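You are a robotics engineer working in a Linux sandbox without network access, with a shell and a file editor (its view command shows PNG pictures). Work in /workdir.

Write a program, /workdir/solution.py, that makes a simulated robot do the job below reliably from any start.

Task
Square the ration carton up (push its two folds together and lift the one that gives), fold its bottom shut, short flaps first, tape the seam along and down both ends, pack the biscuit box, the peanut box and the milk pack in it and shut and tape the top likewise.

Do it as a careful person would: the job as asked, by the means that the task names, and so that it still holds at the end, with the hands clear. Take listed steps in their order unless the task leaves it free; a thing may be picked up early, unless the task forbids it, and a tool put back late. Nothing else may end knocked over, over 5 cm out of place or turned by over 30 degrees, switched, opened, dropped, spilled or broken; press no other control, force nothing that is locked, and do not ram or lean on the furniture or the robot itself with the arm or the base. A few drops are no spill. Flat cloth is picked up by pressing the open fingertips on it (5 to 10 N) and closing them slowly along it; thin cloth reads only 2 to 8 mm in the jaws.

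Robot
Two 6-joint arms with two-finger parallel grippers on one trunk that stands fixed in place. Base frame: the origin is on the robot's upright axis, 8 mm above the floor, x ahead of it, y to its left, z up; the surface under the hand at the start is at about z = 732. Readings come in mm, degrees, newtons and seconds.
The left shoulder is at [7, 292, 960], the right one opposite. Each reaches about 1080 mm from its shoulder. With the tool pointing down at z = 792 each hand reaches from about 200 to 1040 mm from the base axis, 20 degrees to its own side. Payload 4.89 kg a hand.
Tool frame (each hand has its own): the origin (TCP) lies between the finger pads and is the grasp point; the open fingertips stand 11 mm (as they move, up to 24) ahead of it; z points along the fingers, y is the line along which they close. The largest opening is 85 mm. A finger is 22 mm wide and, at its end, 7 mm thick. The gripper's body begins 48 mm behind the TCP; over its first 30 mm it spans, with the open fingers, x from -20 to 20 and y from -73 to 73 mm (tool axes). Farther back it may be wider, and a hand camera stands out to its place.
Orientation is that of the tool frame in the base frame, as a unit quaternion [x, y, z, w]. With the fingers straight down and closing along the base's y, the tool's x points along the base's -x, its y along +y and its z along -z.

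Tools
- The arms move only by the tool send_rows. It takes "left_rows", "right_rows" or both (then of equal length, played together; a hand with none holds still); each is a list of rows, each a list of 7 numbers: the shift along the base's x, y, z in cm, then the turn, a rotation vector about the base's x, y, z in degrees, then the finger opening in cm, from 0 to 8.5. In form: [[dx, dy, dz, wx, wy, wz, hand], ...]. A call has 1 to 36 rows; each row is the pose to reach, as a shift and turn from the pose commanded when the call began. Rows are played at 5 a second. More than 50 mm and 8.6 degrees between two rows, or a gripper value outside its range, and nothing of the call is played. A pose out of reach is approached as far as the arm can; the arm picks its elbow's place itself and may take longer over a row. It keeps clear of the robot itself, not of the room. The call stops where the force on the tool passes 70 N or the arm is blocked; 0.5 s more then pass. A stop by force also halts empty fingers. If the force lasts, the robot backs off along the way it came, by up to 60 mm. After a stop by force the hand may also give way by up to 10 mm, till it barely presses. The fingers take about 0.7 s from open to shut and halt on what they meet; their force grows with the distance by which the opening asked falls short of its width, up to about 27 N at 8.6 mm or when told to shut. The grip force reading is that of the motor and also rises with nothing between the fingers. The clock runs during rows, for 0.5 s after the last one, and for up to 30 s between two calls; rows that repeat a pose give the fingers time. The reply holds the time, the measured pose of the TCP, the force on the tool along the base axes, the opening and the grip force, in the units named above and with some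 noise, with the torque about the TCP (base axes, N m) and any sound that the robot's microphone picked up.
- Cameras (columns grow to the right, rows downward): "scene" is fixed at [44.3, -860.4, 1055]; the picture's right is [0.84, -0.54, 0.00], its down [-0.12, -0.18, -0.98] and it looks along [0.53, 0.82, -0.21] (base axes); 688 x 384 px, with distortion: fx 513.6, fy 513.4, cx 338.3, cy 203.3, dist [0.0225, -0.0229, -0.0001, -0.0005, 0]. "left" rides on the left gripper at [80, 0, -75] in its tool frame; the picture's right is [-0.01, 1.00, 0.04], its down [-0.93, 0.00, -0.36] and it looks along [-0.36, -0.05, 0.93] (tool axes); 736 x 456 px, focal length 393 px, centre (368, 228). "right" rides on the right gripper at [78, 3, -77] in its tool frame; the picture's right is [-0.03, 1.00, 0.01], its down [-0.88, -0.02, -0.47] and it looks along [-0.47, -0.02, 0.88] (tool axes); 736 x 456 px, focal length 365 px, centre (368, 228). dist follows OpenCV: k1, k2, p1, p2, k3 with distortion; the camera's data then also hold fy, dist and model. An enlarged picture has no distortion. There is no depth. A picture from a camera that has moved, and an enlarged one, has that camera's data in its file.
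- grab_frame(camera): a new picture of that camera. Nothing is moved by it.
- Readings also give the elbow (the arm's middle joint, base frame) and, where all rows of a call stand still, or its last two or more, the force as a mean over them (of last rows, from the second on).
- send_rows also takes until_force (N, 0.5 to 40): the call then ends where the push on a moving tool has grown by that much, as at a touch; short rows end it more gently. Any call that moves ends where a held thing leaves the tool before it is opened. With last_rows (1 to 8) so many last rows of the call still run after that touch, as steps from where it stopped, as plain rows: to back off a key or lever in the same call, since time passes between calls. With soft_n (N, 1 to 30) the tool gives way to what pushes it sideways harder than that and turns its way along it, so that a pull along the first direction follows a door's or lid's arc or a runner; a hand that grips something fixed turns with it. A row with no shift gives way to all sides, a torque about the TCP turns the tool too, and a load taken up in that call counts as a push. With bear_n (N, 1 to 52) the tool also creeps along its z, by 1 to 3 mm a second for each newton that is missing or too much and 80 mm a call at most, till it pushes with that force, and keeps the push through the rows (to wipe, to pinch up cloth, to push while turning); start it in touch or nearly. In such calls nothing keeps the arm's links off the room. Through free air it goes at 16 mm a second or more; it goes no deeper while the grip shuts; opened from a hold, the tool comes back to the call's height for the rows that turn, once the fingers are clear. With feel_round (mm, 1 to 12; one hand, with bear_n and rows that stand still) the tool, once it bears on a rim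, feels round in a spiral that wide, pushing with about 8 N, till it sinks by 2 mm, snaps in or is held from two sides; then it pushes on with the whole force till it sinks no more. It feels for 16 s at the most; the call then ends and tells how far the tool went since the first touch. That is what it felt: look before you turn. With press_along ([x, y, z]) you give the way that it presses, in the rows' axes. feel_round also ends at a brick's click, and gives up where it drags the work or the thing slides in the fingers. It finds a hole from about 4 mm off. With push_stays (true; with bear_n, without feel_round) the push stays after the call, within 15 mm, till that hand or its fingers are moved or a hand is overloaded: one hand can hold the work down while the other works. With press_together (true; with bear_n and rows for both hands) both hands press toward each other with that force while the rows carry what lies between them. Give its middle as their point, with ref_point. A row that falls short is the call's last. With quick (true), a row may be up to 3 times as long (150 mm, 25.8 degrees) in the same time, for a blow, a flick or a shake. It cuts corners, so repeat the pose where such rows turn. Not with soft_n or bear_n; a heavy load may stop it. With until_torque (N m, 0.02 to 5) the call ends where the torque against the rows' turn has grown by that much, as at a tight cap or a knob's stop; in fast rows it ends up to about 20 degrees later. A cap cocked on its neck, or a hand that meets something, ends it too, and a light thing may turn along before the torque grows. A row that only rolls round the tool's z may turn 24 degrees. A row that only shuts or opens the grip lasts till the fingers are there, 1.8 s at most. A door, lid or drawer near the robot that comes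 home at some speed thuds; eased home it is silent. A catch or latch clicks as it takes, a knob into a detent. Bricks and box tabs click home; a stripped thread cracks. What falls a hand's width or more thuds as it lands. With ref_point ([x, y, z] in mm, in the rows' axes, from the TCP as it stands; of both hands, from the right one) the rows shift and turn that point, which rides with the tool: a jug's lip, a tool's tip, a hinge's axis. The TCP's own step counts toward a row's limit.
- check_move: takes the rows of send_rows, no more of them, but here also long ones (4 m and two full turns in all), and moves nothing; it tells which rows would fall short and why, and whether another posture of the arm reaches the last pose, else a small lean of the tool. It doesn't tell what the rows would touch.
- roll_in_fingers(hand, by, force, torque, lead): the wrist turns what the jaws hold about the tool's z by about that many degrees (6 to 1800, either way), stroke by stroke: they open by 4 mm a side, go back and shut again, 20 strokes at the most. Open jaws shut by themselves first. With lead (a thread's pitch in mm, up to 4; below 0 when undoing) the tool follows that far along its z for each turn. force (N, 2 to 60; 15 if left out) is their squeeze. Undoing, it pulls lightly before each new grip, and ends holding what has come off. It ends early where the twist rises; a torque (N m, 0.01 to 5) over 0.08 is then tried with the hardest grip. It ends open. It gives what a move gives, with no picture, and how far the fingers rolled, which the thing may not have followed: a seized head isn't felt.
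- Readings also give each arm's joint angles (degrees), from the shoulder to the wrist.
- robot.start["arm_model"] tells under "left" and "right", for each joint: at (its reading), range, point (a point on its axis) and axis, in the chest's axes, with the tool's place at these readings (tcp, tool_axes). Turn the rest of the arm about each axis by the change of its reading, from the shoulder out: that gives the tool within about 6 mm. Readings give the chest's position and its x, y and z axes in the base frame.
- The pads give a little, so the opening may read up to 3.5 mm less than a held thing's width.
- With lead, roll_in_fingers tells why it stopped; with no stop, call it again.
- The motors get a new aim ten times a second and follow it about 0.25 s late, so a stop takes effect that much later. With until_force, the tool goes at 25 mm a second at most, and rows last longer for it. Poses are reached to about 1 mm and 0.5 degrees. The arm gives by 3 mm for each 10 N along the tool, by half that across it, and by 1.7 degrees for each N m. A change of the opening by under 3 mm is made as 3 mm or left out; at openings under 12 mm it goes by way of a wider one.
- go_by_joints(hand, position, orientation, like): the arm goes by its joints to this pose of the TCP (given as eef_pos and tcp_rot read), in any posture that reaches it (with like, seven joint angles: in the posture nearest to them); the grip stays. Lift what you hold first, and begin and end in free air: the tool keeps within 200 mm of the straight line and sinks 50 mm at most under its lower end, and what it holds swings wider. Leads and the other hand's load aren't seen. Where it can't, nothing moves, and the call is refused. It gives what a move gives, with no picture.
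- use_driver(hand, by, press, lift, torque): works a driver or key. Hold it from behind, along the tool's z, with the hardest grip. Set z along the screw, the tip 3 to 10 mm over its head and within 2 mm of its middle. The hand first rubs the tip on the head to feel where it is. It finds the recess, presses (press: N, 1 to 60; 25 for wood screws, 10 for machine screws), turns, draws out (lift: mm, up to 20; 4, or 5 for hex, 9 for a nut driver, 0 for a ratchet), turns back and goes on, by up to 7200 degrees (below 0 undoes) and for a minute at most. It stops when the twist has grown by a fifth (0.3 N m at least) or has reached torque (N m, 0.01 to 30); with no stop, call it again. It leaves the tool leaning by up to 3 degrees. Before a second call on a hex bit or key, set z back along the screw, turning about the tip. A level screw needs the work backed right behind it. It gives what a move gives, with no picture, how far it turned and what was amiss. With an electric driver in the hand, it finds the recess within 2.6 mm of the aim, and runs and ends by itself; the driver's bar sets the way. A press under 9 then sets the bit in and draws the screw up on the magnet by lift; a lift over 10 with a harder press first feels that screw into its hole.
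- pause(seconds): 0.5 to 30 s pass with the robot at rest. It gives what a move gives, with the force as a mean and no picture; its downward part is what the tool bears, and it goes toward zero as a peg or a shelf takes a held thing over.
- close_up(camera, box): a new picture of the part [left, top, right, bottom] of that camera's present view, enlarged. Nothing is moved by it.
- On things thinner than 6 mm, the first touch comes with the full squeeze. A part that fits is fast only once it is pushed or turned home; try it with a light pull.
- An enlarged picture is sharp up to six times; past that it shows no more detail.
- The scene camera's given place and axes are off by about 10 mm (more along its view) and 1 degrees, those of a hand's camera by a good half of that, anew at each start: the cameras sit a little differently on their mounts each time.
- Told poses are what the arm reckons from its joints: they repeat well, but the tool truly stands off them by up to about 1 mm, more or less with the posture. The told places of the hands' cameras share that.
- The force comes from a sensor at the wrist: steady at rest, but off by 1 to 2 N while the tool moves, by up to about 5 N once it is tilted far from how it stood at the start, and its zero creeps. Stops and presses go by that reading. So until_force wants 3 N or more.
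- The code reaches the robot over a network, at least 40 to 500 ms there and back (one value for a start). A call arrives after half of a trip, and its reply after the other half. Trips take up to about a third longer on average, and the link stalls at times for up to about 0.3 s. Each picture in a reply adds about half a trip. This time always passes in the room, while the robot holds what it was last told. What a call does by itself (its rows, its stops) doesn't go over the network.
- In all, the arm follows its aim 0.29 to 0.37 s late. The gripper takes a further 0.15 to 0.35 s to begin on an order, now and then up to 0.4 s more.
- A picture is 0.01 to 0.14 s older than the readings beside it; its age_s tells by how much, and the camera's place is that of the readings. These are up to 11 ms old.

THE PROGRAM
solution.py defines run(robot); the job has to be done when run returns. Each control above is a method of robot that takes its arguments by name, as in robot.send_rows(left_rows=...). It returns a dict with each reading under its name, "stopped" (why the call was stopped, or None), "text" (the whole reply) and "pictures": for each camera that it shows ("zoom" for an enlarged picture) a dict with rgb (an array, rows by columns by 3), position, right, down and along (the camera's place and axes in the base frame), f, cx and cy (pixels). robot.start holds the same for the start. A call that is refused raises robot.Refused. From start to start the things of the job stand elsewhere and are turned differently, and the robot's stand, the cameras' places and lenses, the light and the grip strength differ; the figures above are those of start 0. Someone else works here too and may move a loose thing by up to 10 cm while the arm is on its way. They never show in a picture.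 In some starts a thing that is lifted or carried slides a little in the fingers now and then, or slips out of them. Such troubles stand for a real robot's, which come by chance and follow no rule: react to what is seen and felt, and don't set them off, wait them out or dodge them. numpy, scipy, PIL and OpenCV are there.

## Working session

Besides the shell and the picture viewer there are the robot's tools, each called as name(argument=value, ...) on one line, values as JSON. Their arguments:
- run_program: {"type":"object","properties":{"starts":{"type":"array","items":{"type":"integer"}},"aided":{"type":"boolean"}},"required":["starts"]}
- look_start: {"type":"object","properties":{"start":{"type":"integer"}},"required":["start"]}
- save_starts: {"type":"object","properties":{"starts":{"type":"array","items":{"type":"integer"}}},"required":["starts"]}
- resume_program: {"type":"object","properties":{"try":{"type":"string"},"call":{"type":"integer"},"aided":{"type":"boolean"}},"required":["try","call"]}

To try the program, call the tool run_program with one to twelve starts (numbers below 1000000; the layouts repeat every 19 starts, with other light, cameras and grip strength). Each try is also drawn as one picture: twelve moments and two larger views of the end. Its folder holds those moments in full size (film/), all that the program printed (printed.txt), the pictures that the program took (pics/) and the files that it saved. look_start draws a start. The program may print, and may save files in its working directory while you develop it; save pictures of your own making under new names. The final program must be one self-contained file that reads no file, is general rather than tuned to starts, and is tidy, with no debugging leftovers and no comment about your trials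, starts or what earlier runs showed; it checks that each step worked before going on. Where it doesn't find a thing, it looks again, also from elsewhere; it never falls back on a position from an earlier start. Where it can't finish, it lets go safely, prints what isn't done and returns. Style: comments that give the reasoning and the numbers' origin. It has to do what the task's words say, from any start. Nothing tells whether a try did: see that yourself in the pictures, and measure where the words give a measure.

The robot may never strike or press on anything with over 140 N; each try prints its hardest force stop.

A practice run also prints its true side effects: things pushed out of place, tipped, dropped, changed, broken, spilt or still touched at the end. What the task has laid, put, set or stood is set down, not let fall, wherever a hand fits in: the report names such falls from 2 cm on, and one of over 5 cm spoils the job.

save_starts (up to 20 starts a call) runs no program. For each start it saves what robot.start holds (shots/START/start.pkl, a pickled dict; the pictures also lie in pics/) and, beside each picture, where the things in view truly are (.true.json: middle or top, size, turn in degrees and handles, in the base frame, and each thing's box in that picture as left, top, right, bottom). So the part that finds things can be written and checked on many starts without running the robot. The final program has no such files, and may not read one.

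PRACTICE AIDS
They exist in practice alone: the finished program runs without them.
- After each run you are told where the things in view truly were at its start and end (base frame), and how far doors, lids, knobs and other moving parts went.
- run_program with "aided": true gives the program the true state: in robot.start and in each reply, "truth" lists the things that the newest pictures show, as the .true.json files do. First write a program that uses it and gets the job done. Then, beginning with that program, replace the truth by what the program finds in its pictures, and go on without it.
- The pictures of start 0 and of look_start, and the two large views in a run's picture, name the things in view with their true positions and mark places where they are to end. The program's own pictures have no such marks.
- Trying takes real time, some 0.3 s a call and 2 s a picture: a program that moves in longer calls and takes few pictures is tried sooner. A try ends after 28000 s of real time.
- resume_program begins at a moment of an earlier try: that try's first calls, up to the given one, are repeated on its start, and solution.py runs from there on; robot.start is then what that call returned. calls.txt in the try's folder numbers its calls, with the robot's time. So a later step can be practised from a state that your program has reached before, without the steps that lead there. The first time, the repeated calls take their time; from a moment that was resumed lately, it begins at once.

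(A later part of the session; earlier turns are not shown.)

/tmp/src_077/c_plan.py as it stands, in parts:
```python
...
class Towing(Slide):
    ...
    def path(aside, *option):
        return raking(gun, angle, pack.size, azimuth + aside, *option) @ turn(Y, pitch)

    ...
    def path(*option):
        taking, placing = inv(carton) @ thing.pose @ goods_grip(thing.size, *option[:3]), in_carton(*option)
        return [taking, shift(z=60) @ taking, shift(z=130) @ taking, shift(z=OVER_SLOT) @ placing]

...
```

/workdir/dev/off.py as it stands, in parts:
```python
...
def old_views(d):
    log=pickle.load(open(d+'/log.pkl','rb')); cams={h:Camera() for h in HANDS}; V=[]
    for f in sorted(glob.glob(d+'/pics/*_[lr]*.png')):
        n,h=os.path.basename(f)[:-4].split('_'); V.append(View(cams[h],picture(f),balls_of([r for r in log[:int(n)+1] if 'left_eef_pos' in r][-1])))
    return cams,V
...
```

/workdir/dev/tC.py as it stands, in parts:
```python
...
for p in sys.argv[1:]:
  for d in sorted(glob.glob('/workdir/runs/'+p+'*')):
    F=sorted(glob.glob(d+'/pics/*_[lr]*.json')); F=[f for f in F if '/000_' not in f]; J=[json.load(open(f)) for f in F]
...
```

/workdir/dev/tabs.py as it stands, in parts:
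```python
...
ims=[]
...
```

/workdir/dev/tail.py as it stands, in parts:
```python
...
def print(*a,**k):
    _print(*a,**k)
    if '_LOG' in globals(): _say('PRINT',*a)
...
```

View /workdir/dev/m.png

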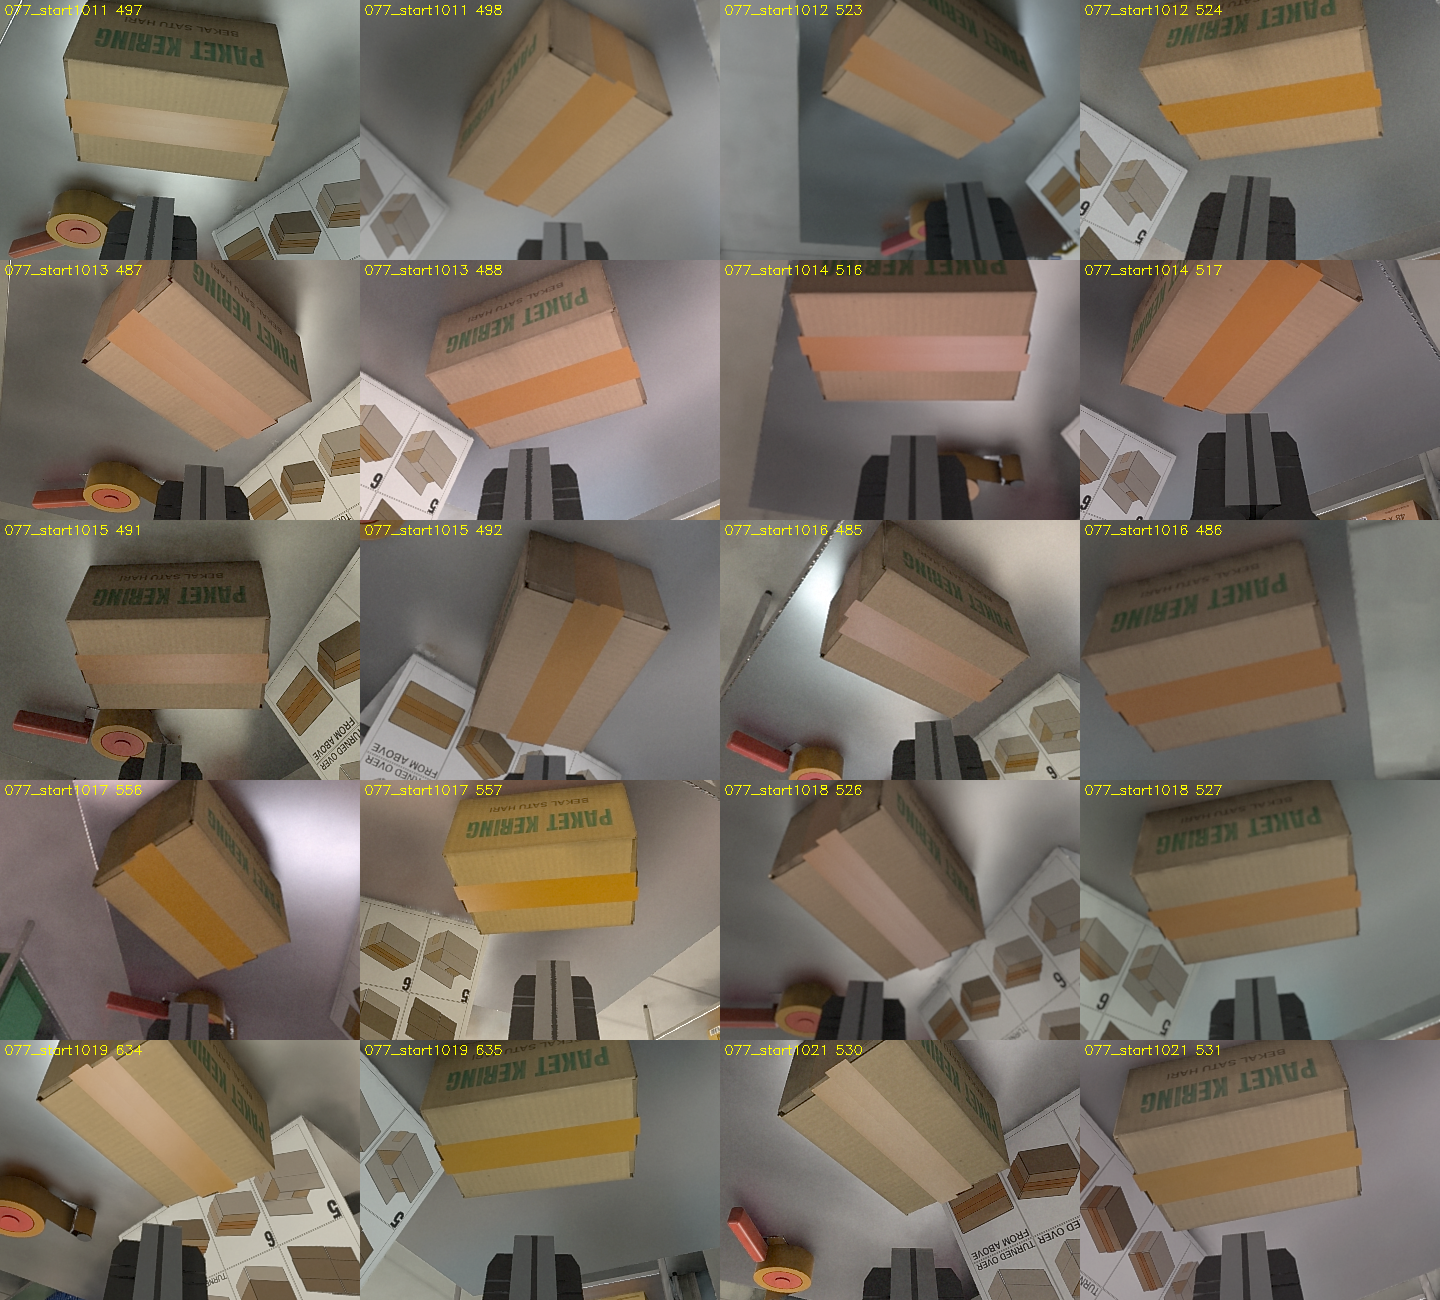

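```bash
cd /workdir && cat > dev/fin.py <<'EOF'
"""fin.py MODE RUNGLOB: crops of final-build runs -> dev/m.png.  MODE: top | ends | bottom | bends | inside"""
import sys,glob,os,json,cv2,numpy as np
mode=sys.argv[1]; ims=[]
for p in sys.argv[2:]:
  for d in sorted(glob.glob('/workdir/runs/'+p+'*')):
    F={int(os.path.basename(f).split('_')[0]):f for f in glob.glob(d+'/pics/*_[lr]*.png') if '/000_' not in f}; N=sorted(F)
    pairs=[n for n in N if 'left' in F[n] and n+1 in F and 'right' in F[n+1]]
    taped=[b for a,b in zip(N,N[1:]) if b-a>28]          # the first picture after each tape run
    gaps=np.diff(taped); bottom=taped[int(np.argmax(gaps))]; top=taped[-1]
    after=lambda n:[m for m in N if m>n+1][:2]
    before=[n for n in pairs if n<taped[int(np.argmax(gaps))+1]]
    use={'top':[top+1],'ends':after(top),'bottom':[bottom+1],'bends':after(bottom),'inside':[before[-5],before[-5]+1]}[mode]
    print(d.split('/')[-1],taped,use)
    for n in use:
        im=cv2.imread(F[n]); h,w=im.shape[:2]; im=cv2.resize(im[h//2-190:h//2+130,w//2-200:w//2+200],(300,240),interpolation=cv2.INTER_AREA)
        im=(255*(im/255)**0.65).astype(np.uint8); cv2.putText(im,d.split('/')[-1]+' %d'%n,(4,14),0,0.45,(0,255,255),1); ims.append(im)
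ims+=[0*ims[0]]*(-len(ims)%4)
cv2.imwrite('/workdir/dev/m.png',np.vstack([np.hstack(ims[i:i+4]) for i in range(0,len(ims),4)]))
EOF
python3 dev/fin.py ends 077
```

```text
077_start1011 [258, 497] [501, 504]
077_start1012 [269, 523] [527, 530]
077_start1013 [257, 487] [491, 494]
077_start1014 [259, 516] [520, 523]
077_start1015 [263, 491] [495, 498]
077_start1016 [255, 485] [489, 492]
077_start1017 [316, 556] [560, 563]
077_start1018 [280, 526] [530, 533]
077_start1019 [278, 345, 634] [638, 641]
077_start1021 [283, 530] [534, 537]
```

View /workdir/dev/m.png

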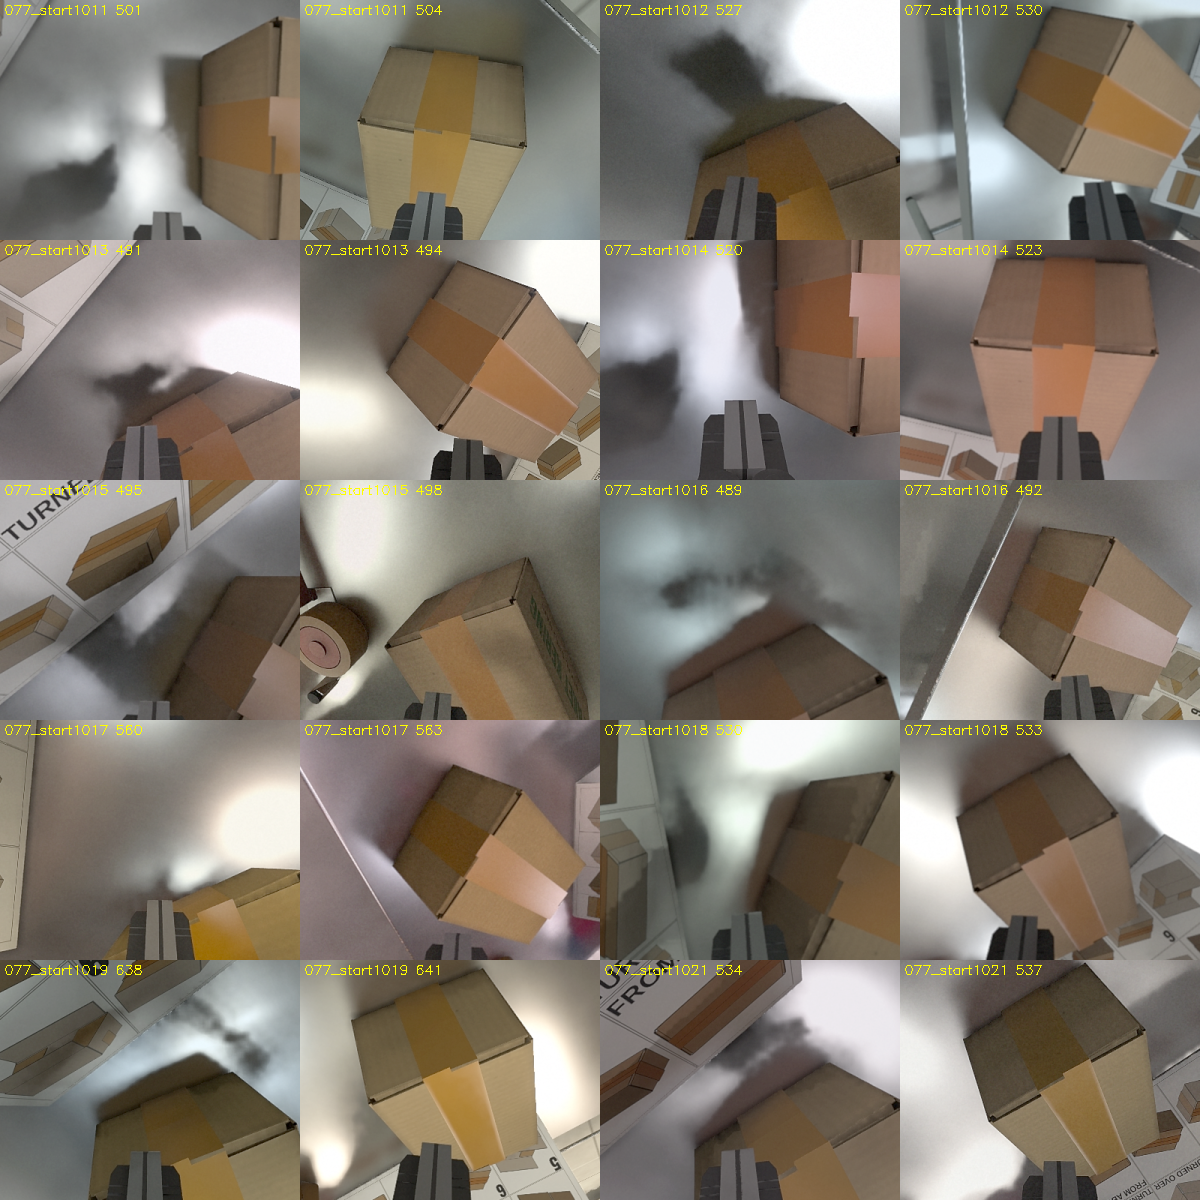

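```bash
cd /workdir && python3 dev/fin.py bends 077 && cp dev/m.png dev/m1.png && python3 dev/fin.py inside 077 && cp dev/m.png dev/m2.png && python3 dev/fin.py bottom 077 >/dev/null && cp dev/m.png dev/m3.png
```

```text
077_start1011 [258, 497] [262, 265]
077_start1012 [269, 523] [274, 277]
077_start1013 [257, 487] [261, 264]
077_start1014 [259, 516] [263, 266]
077_start1015 [263, 491] [267, 270]
077_start1016 [255, 485] [259, 262]
077_start1017 [316, 556] [320, 323]
077_start1018 [280, 526] [284, 287]
077_start1019 [278, 345, 634] [349, 353]
077_start1021 [283, 530] [287, 290]
077_start1011 [258, 497] [410, 411]
077_start1012 [269, 523] [424, 425]
077_start1013 [257, 487] [398, 399]
077_start1014 [259, 516] [429, 430]
077_start1015 [263, 491] [402, 403]
077_start1016 [255, 485] [397, 398]
077_start1017 [316, 556] [469, 470]
077_start1018 [280, 526] [440, 441]
077_start1019 [278, 345, 634] [547, 548]
077_start1021 [283, 530] [432, 433]
```

View /workdir/dev/m1.png

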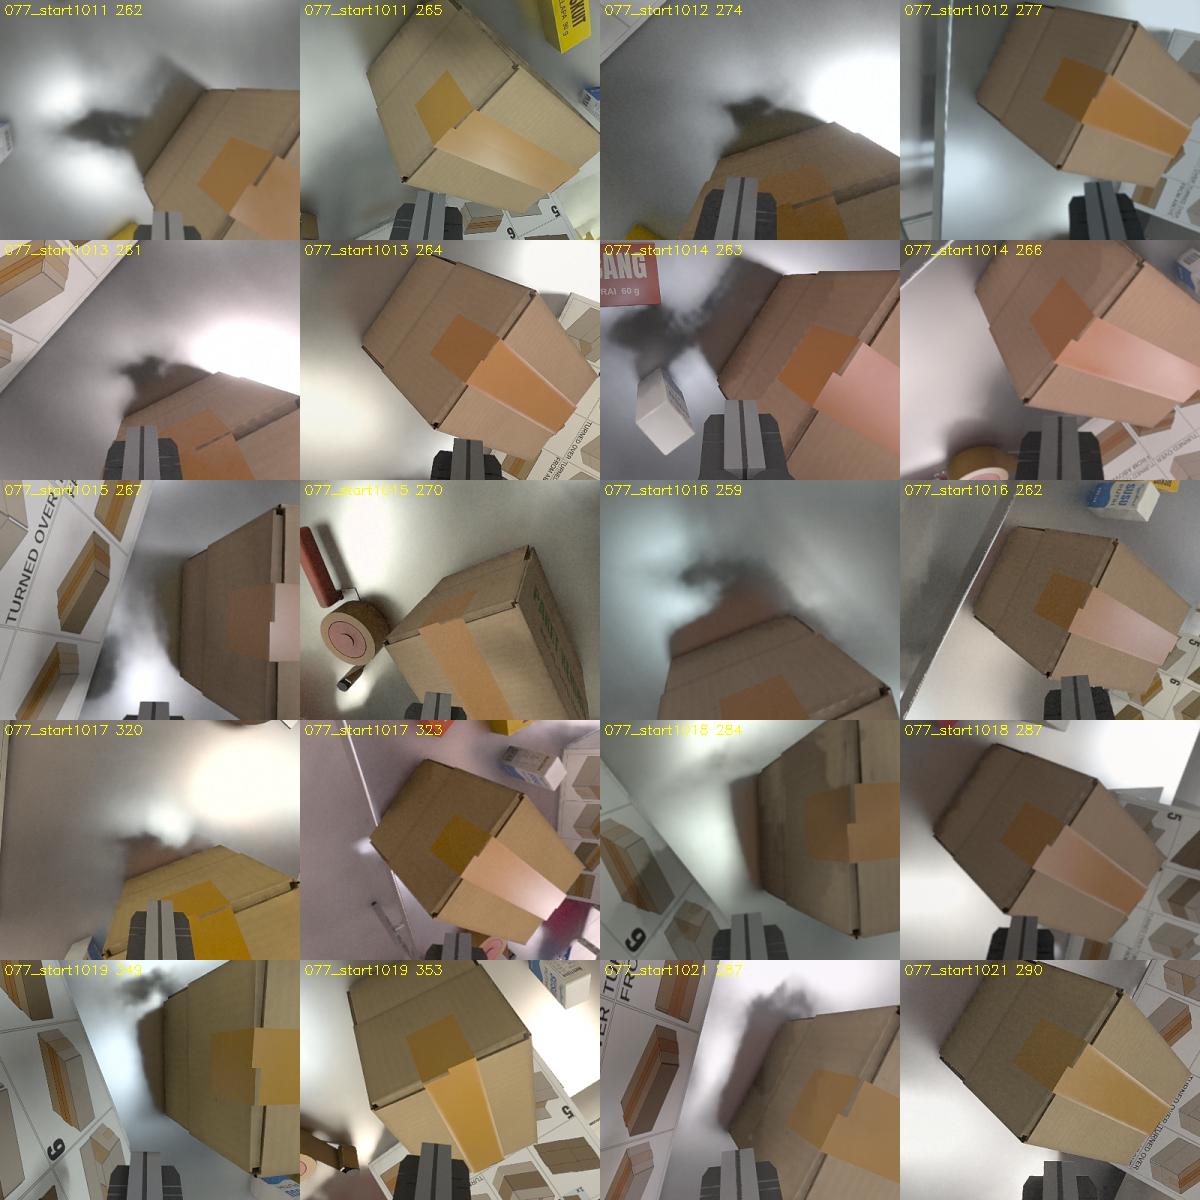

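View /workdir/dev/m2.png

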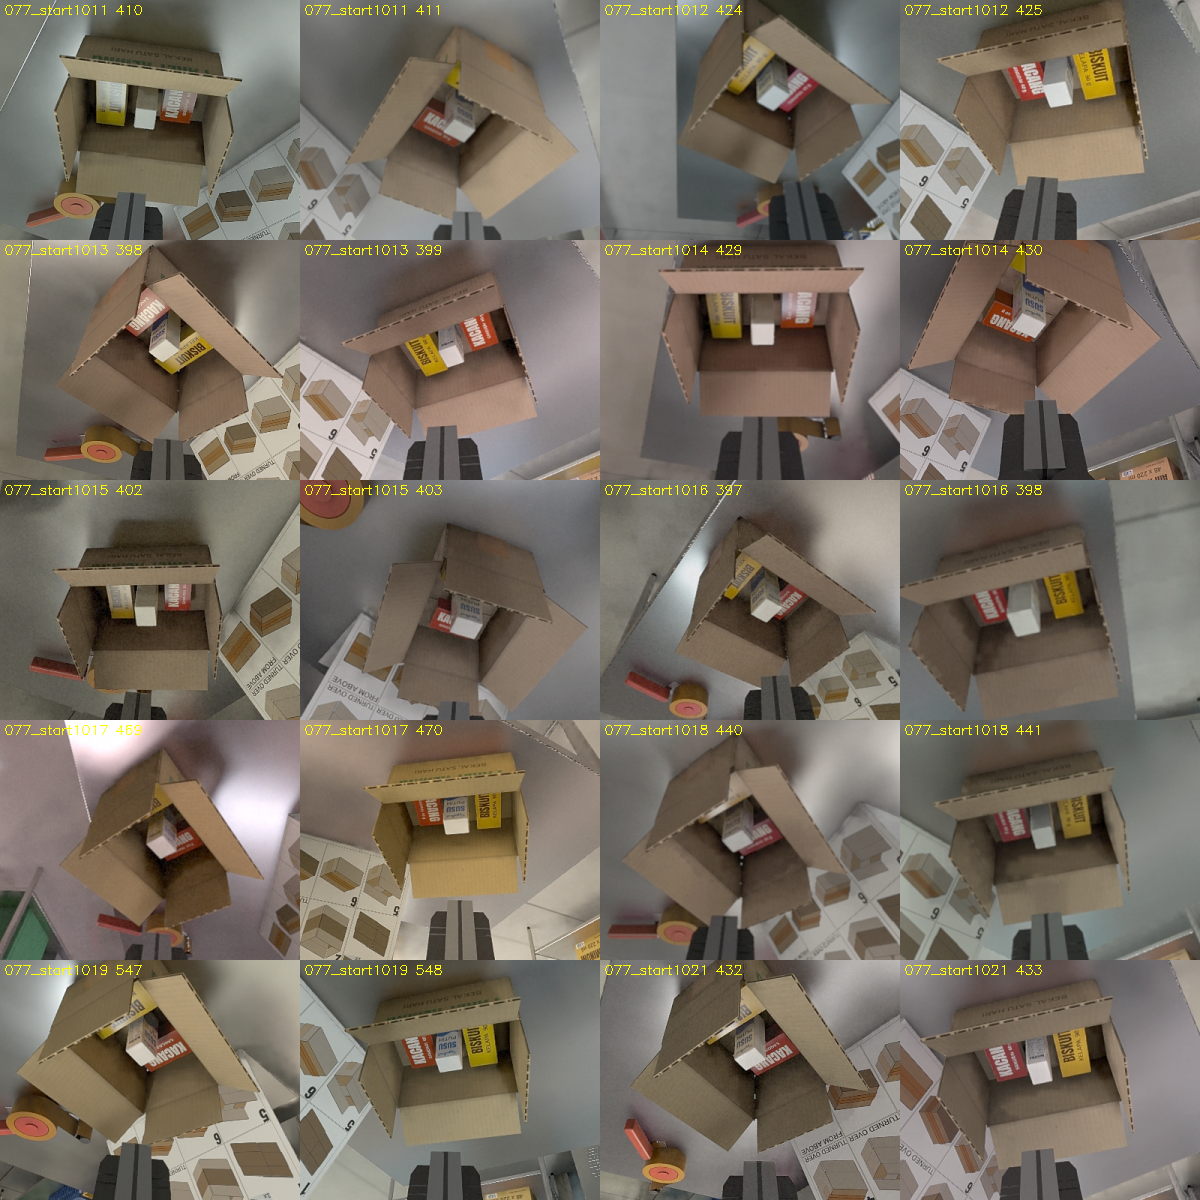

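View /workdir/dev/m3.png

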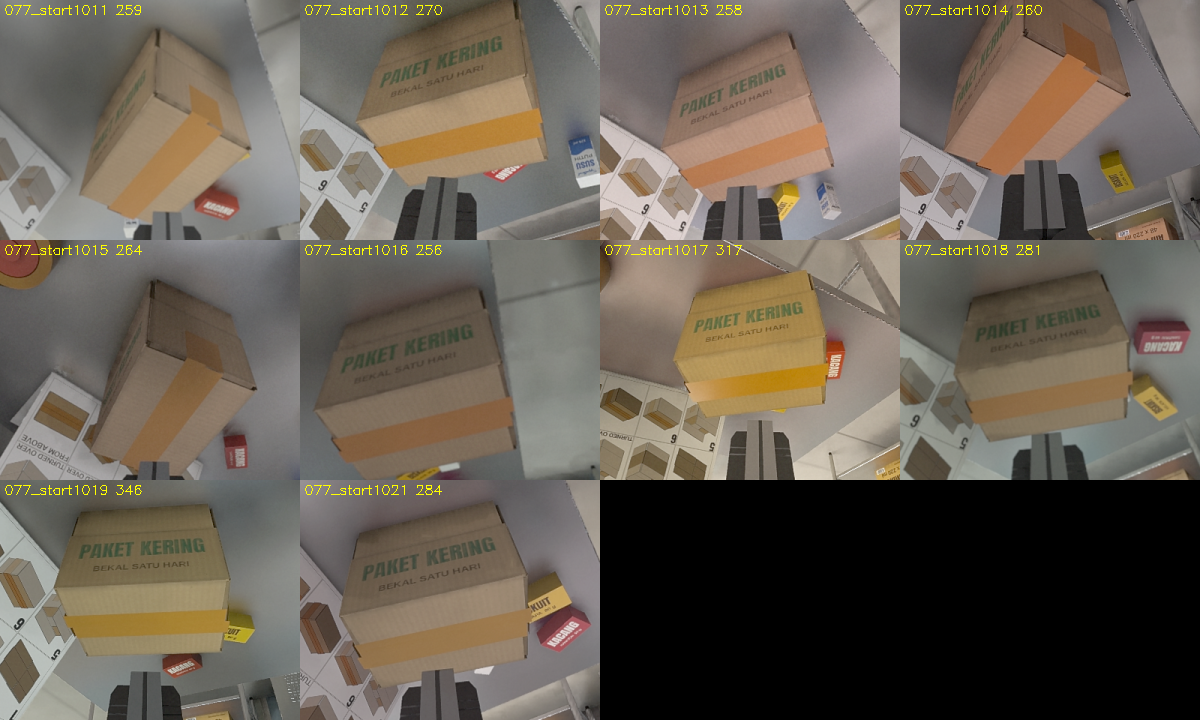

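```bash
cd /workdir && python3 - <<'EOF'
import cv2,numpy as np,glob
a=cv2.imread('runs/077_start1017/pics/560_right.png')[260:440,300:620]; a=cv2.resize(a,(640,360),interpolation=cv2.INTER_CUBIC)
b=cv2.imread(sorted(glob.glob('runs/077_start1017/film/*.png'))[-1]); print(b.shape); h,w=b.shape[:2]; b=cv2.resize(b[int(.4*h):int(.75*h),int(.3*w):int(.65*w)],(640,360),interpolation=cv2.INTER_CUBIC)
r=[cv2.resize(cv2.imread('runs/077_start1019/pics/%s.png'%n),(320,198),interpolation=cv2.INTER_AREA) for n in ('399_left','402_left','423_left','426_left','451_left','454_left','465_left','469_left','475_left','482_left','491_left','494_left')]
cv2.imwrite('dev/m.png',np.vstack([np.hstack([a,b])]+[np.hstack(r[i:i+4]) for i in (0,4,8)]))
EOF
grep -n "" runs/077_start1019/calls.txt | sed -n 405,430p
```

```text
(400, 640, 3)
405:405 773.9 s send_rows
406:406 776.1 s send_rows
407:407 777.1 s check_move
408:408 778.9 s send_rows
409:409 780.1 s send_rows
410:410 780.4 s check_move
411:411 783.1 s send_rows
412:412 783.5 s check_move
413:413 786.3 s send_rows
414:414 786.5 s grab_frame
415:415 786.9 s grab_frame
416:416 787.5 s check_move
417:417 790.2 s send_rows
418:418 790.4 s grab_frame
419:419 791.0 s check_move
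420:420 793.7 s send_rows
421:421 794.0 s grab_frame
422:422 794.5 s check_move
423:423 797.8 s send_rows
424:424 798.0 s grab_frame
425:425 798.4 s check_move
426:426 802.1 s send_rows
427:427 802.4 s grab_frame
428:428 802.8 s check_move
429:429 805.6 s send_rows
430:430 805.9 s grab_frame
```

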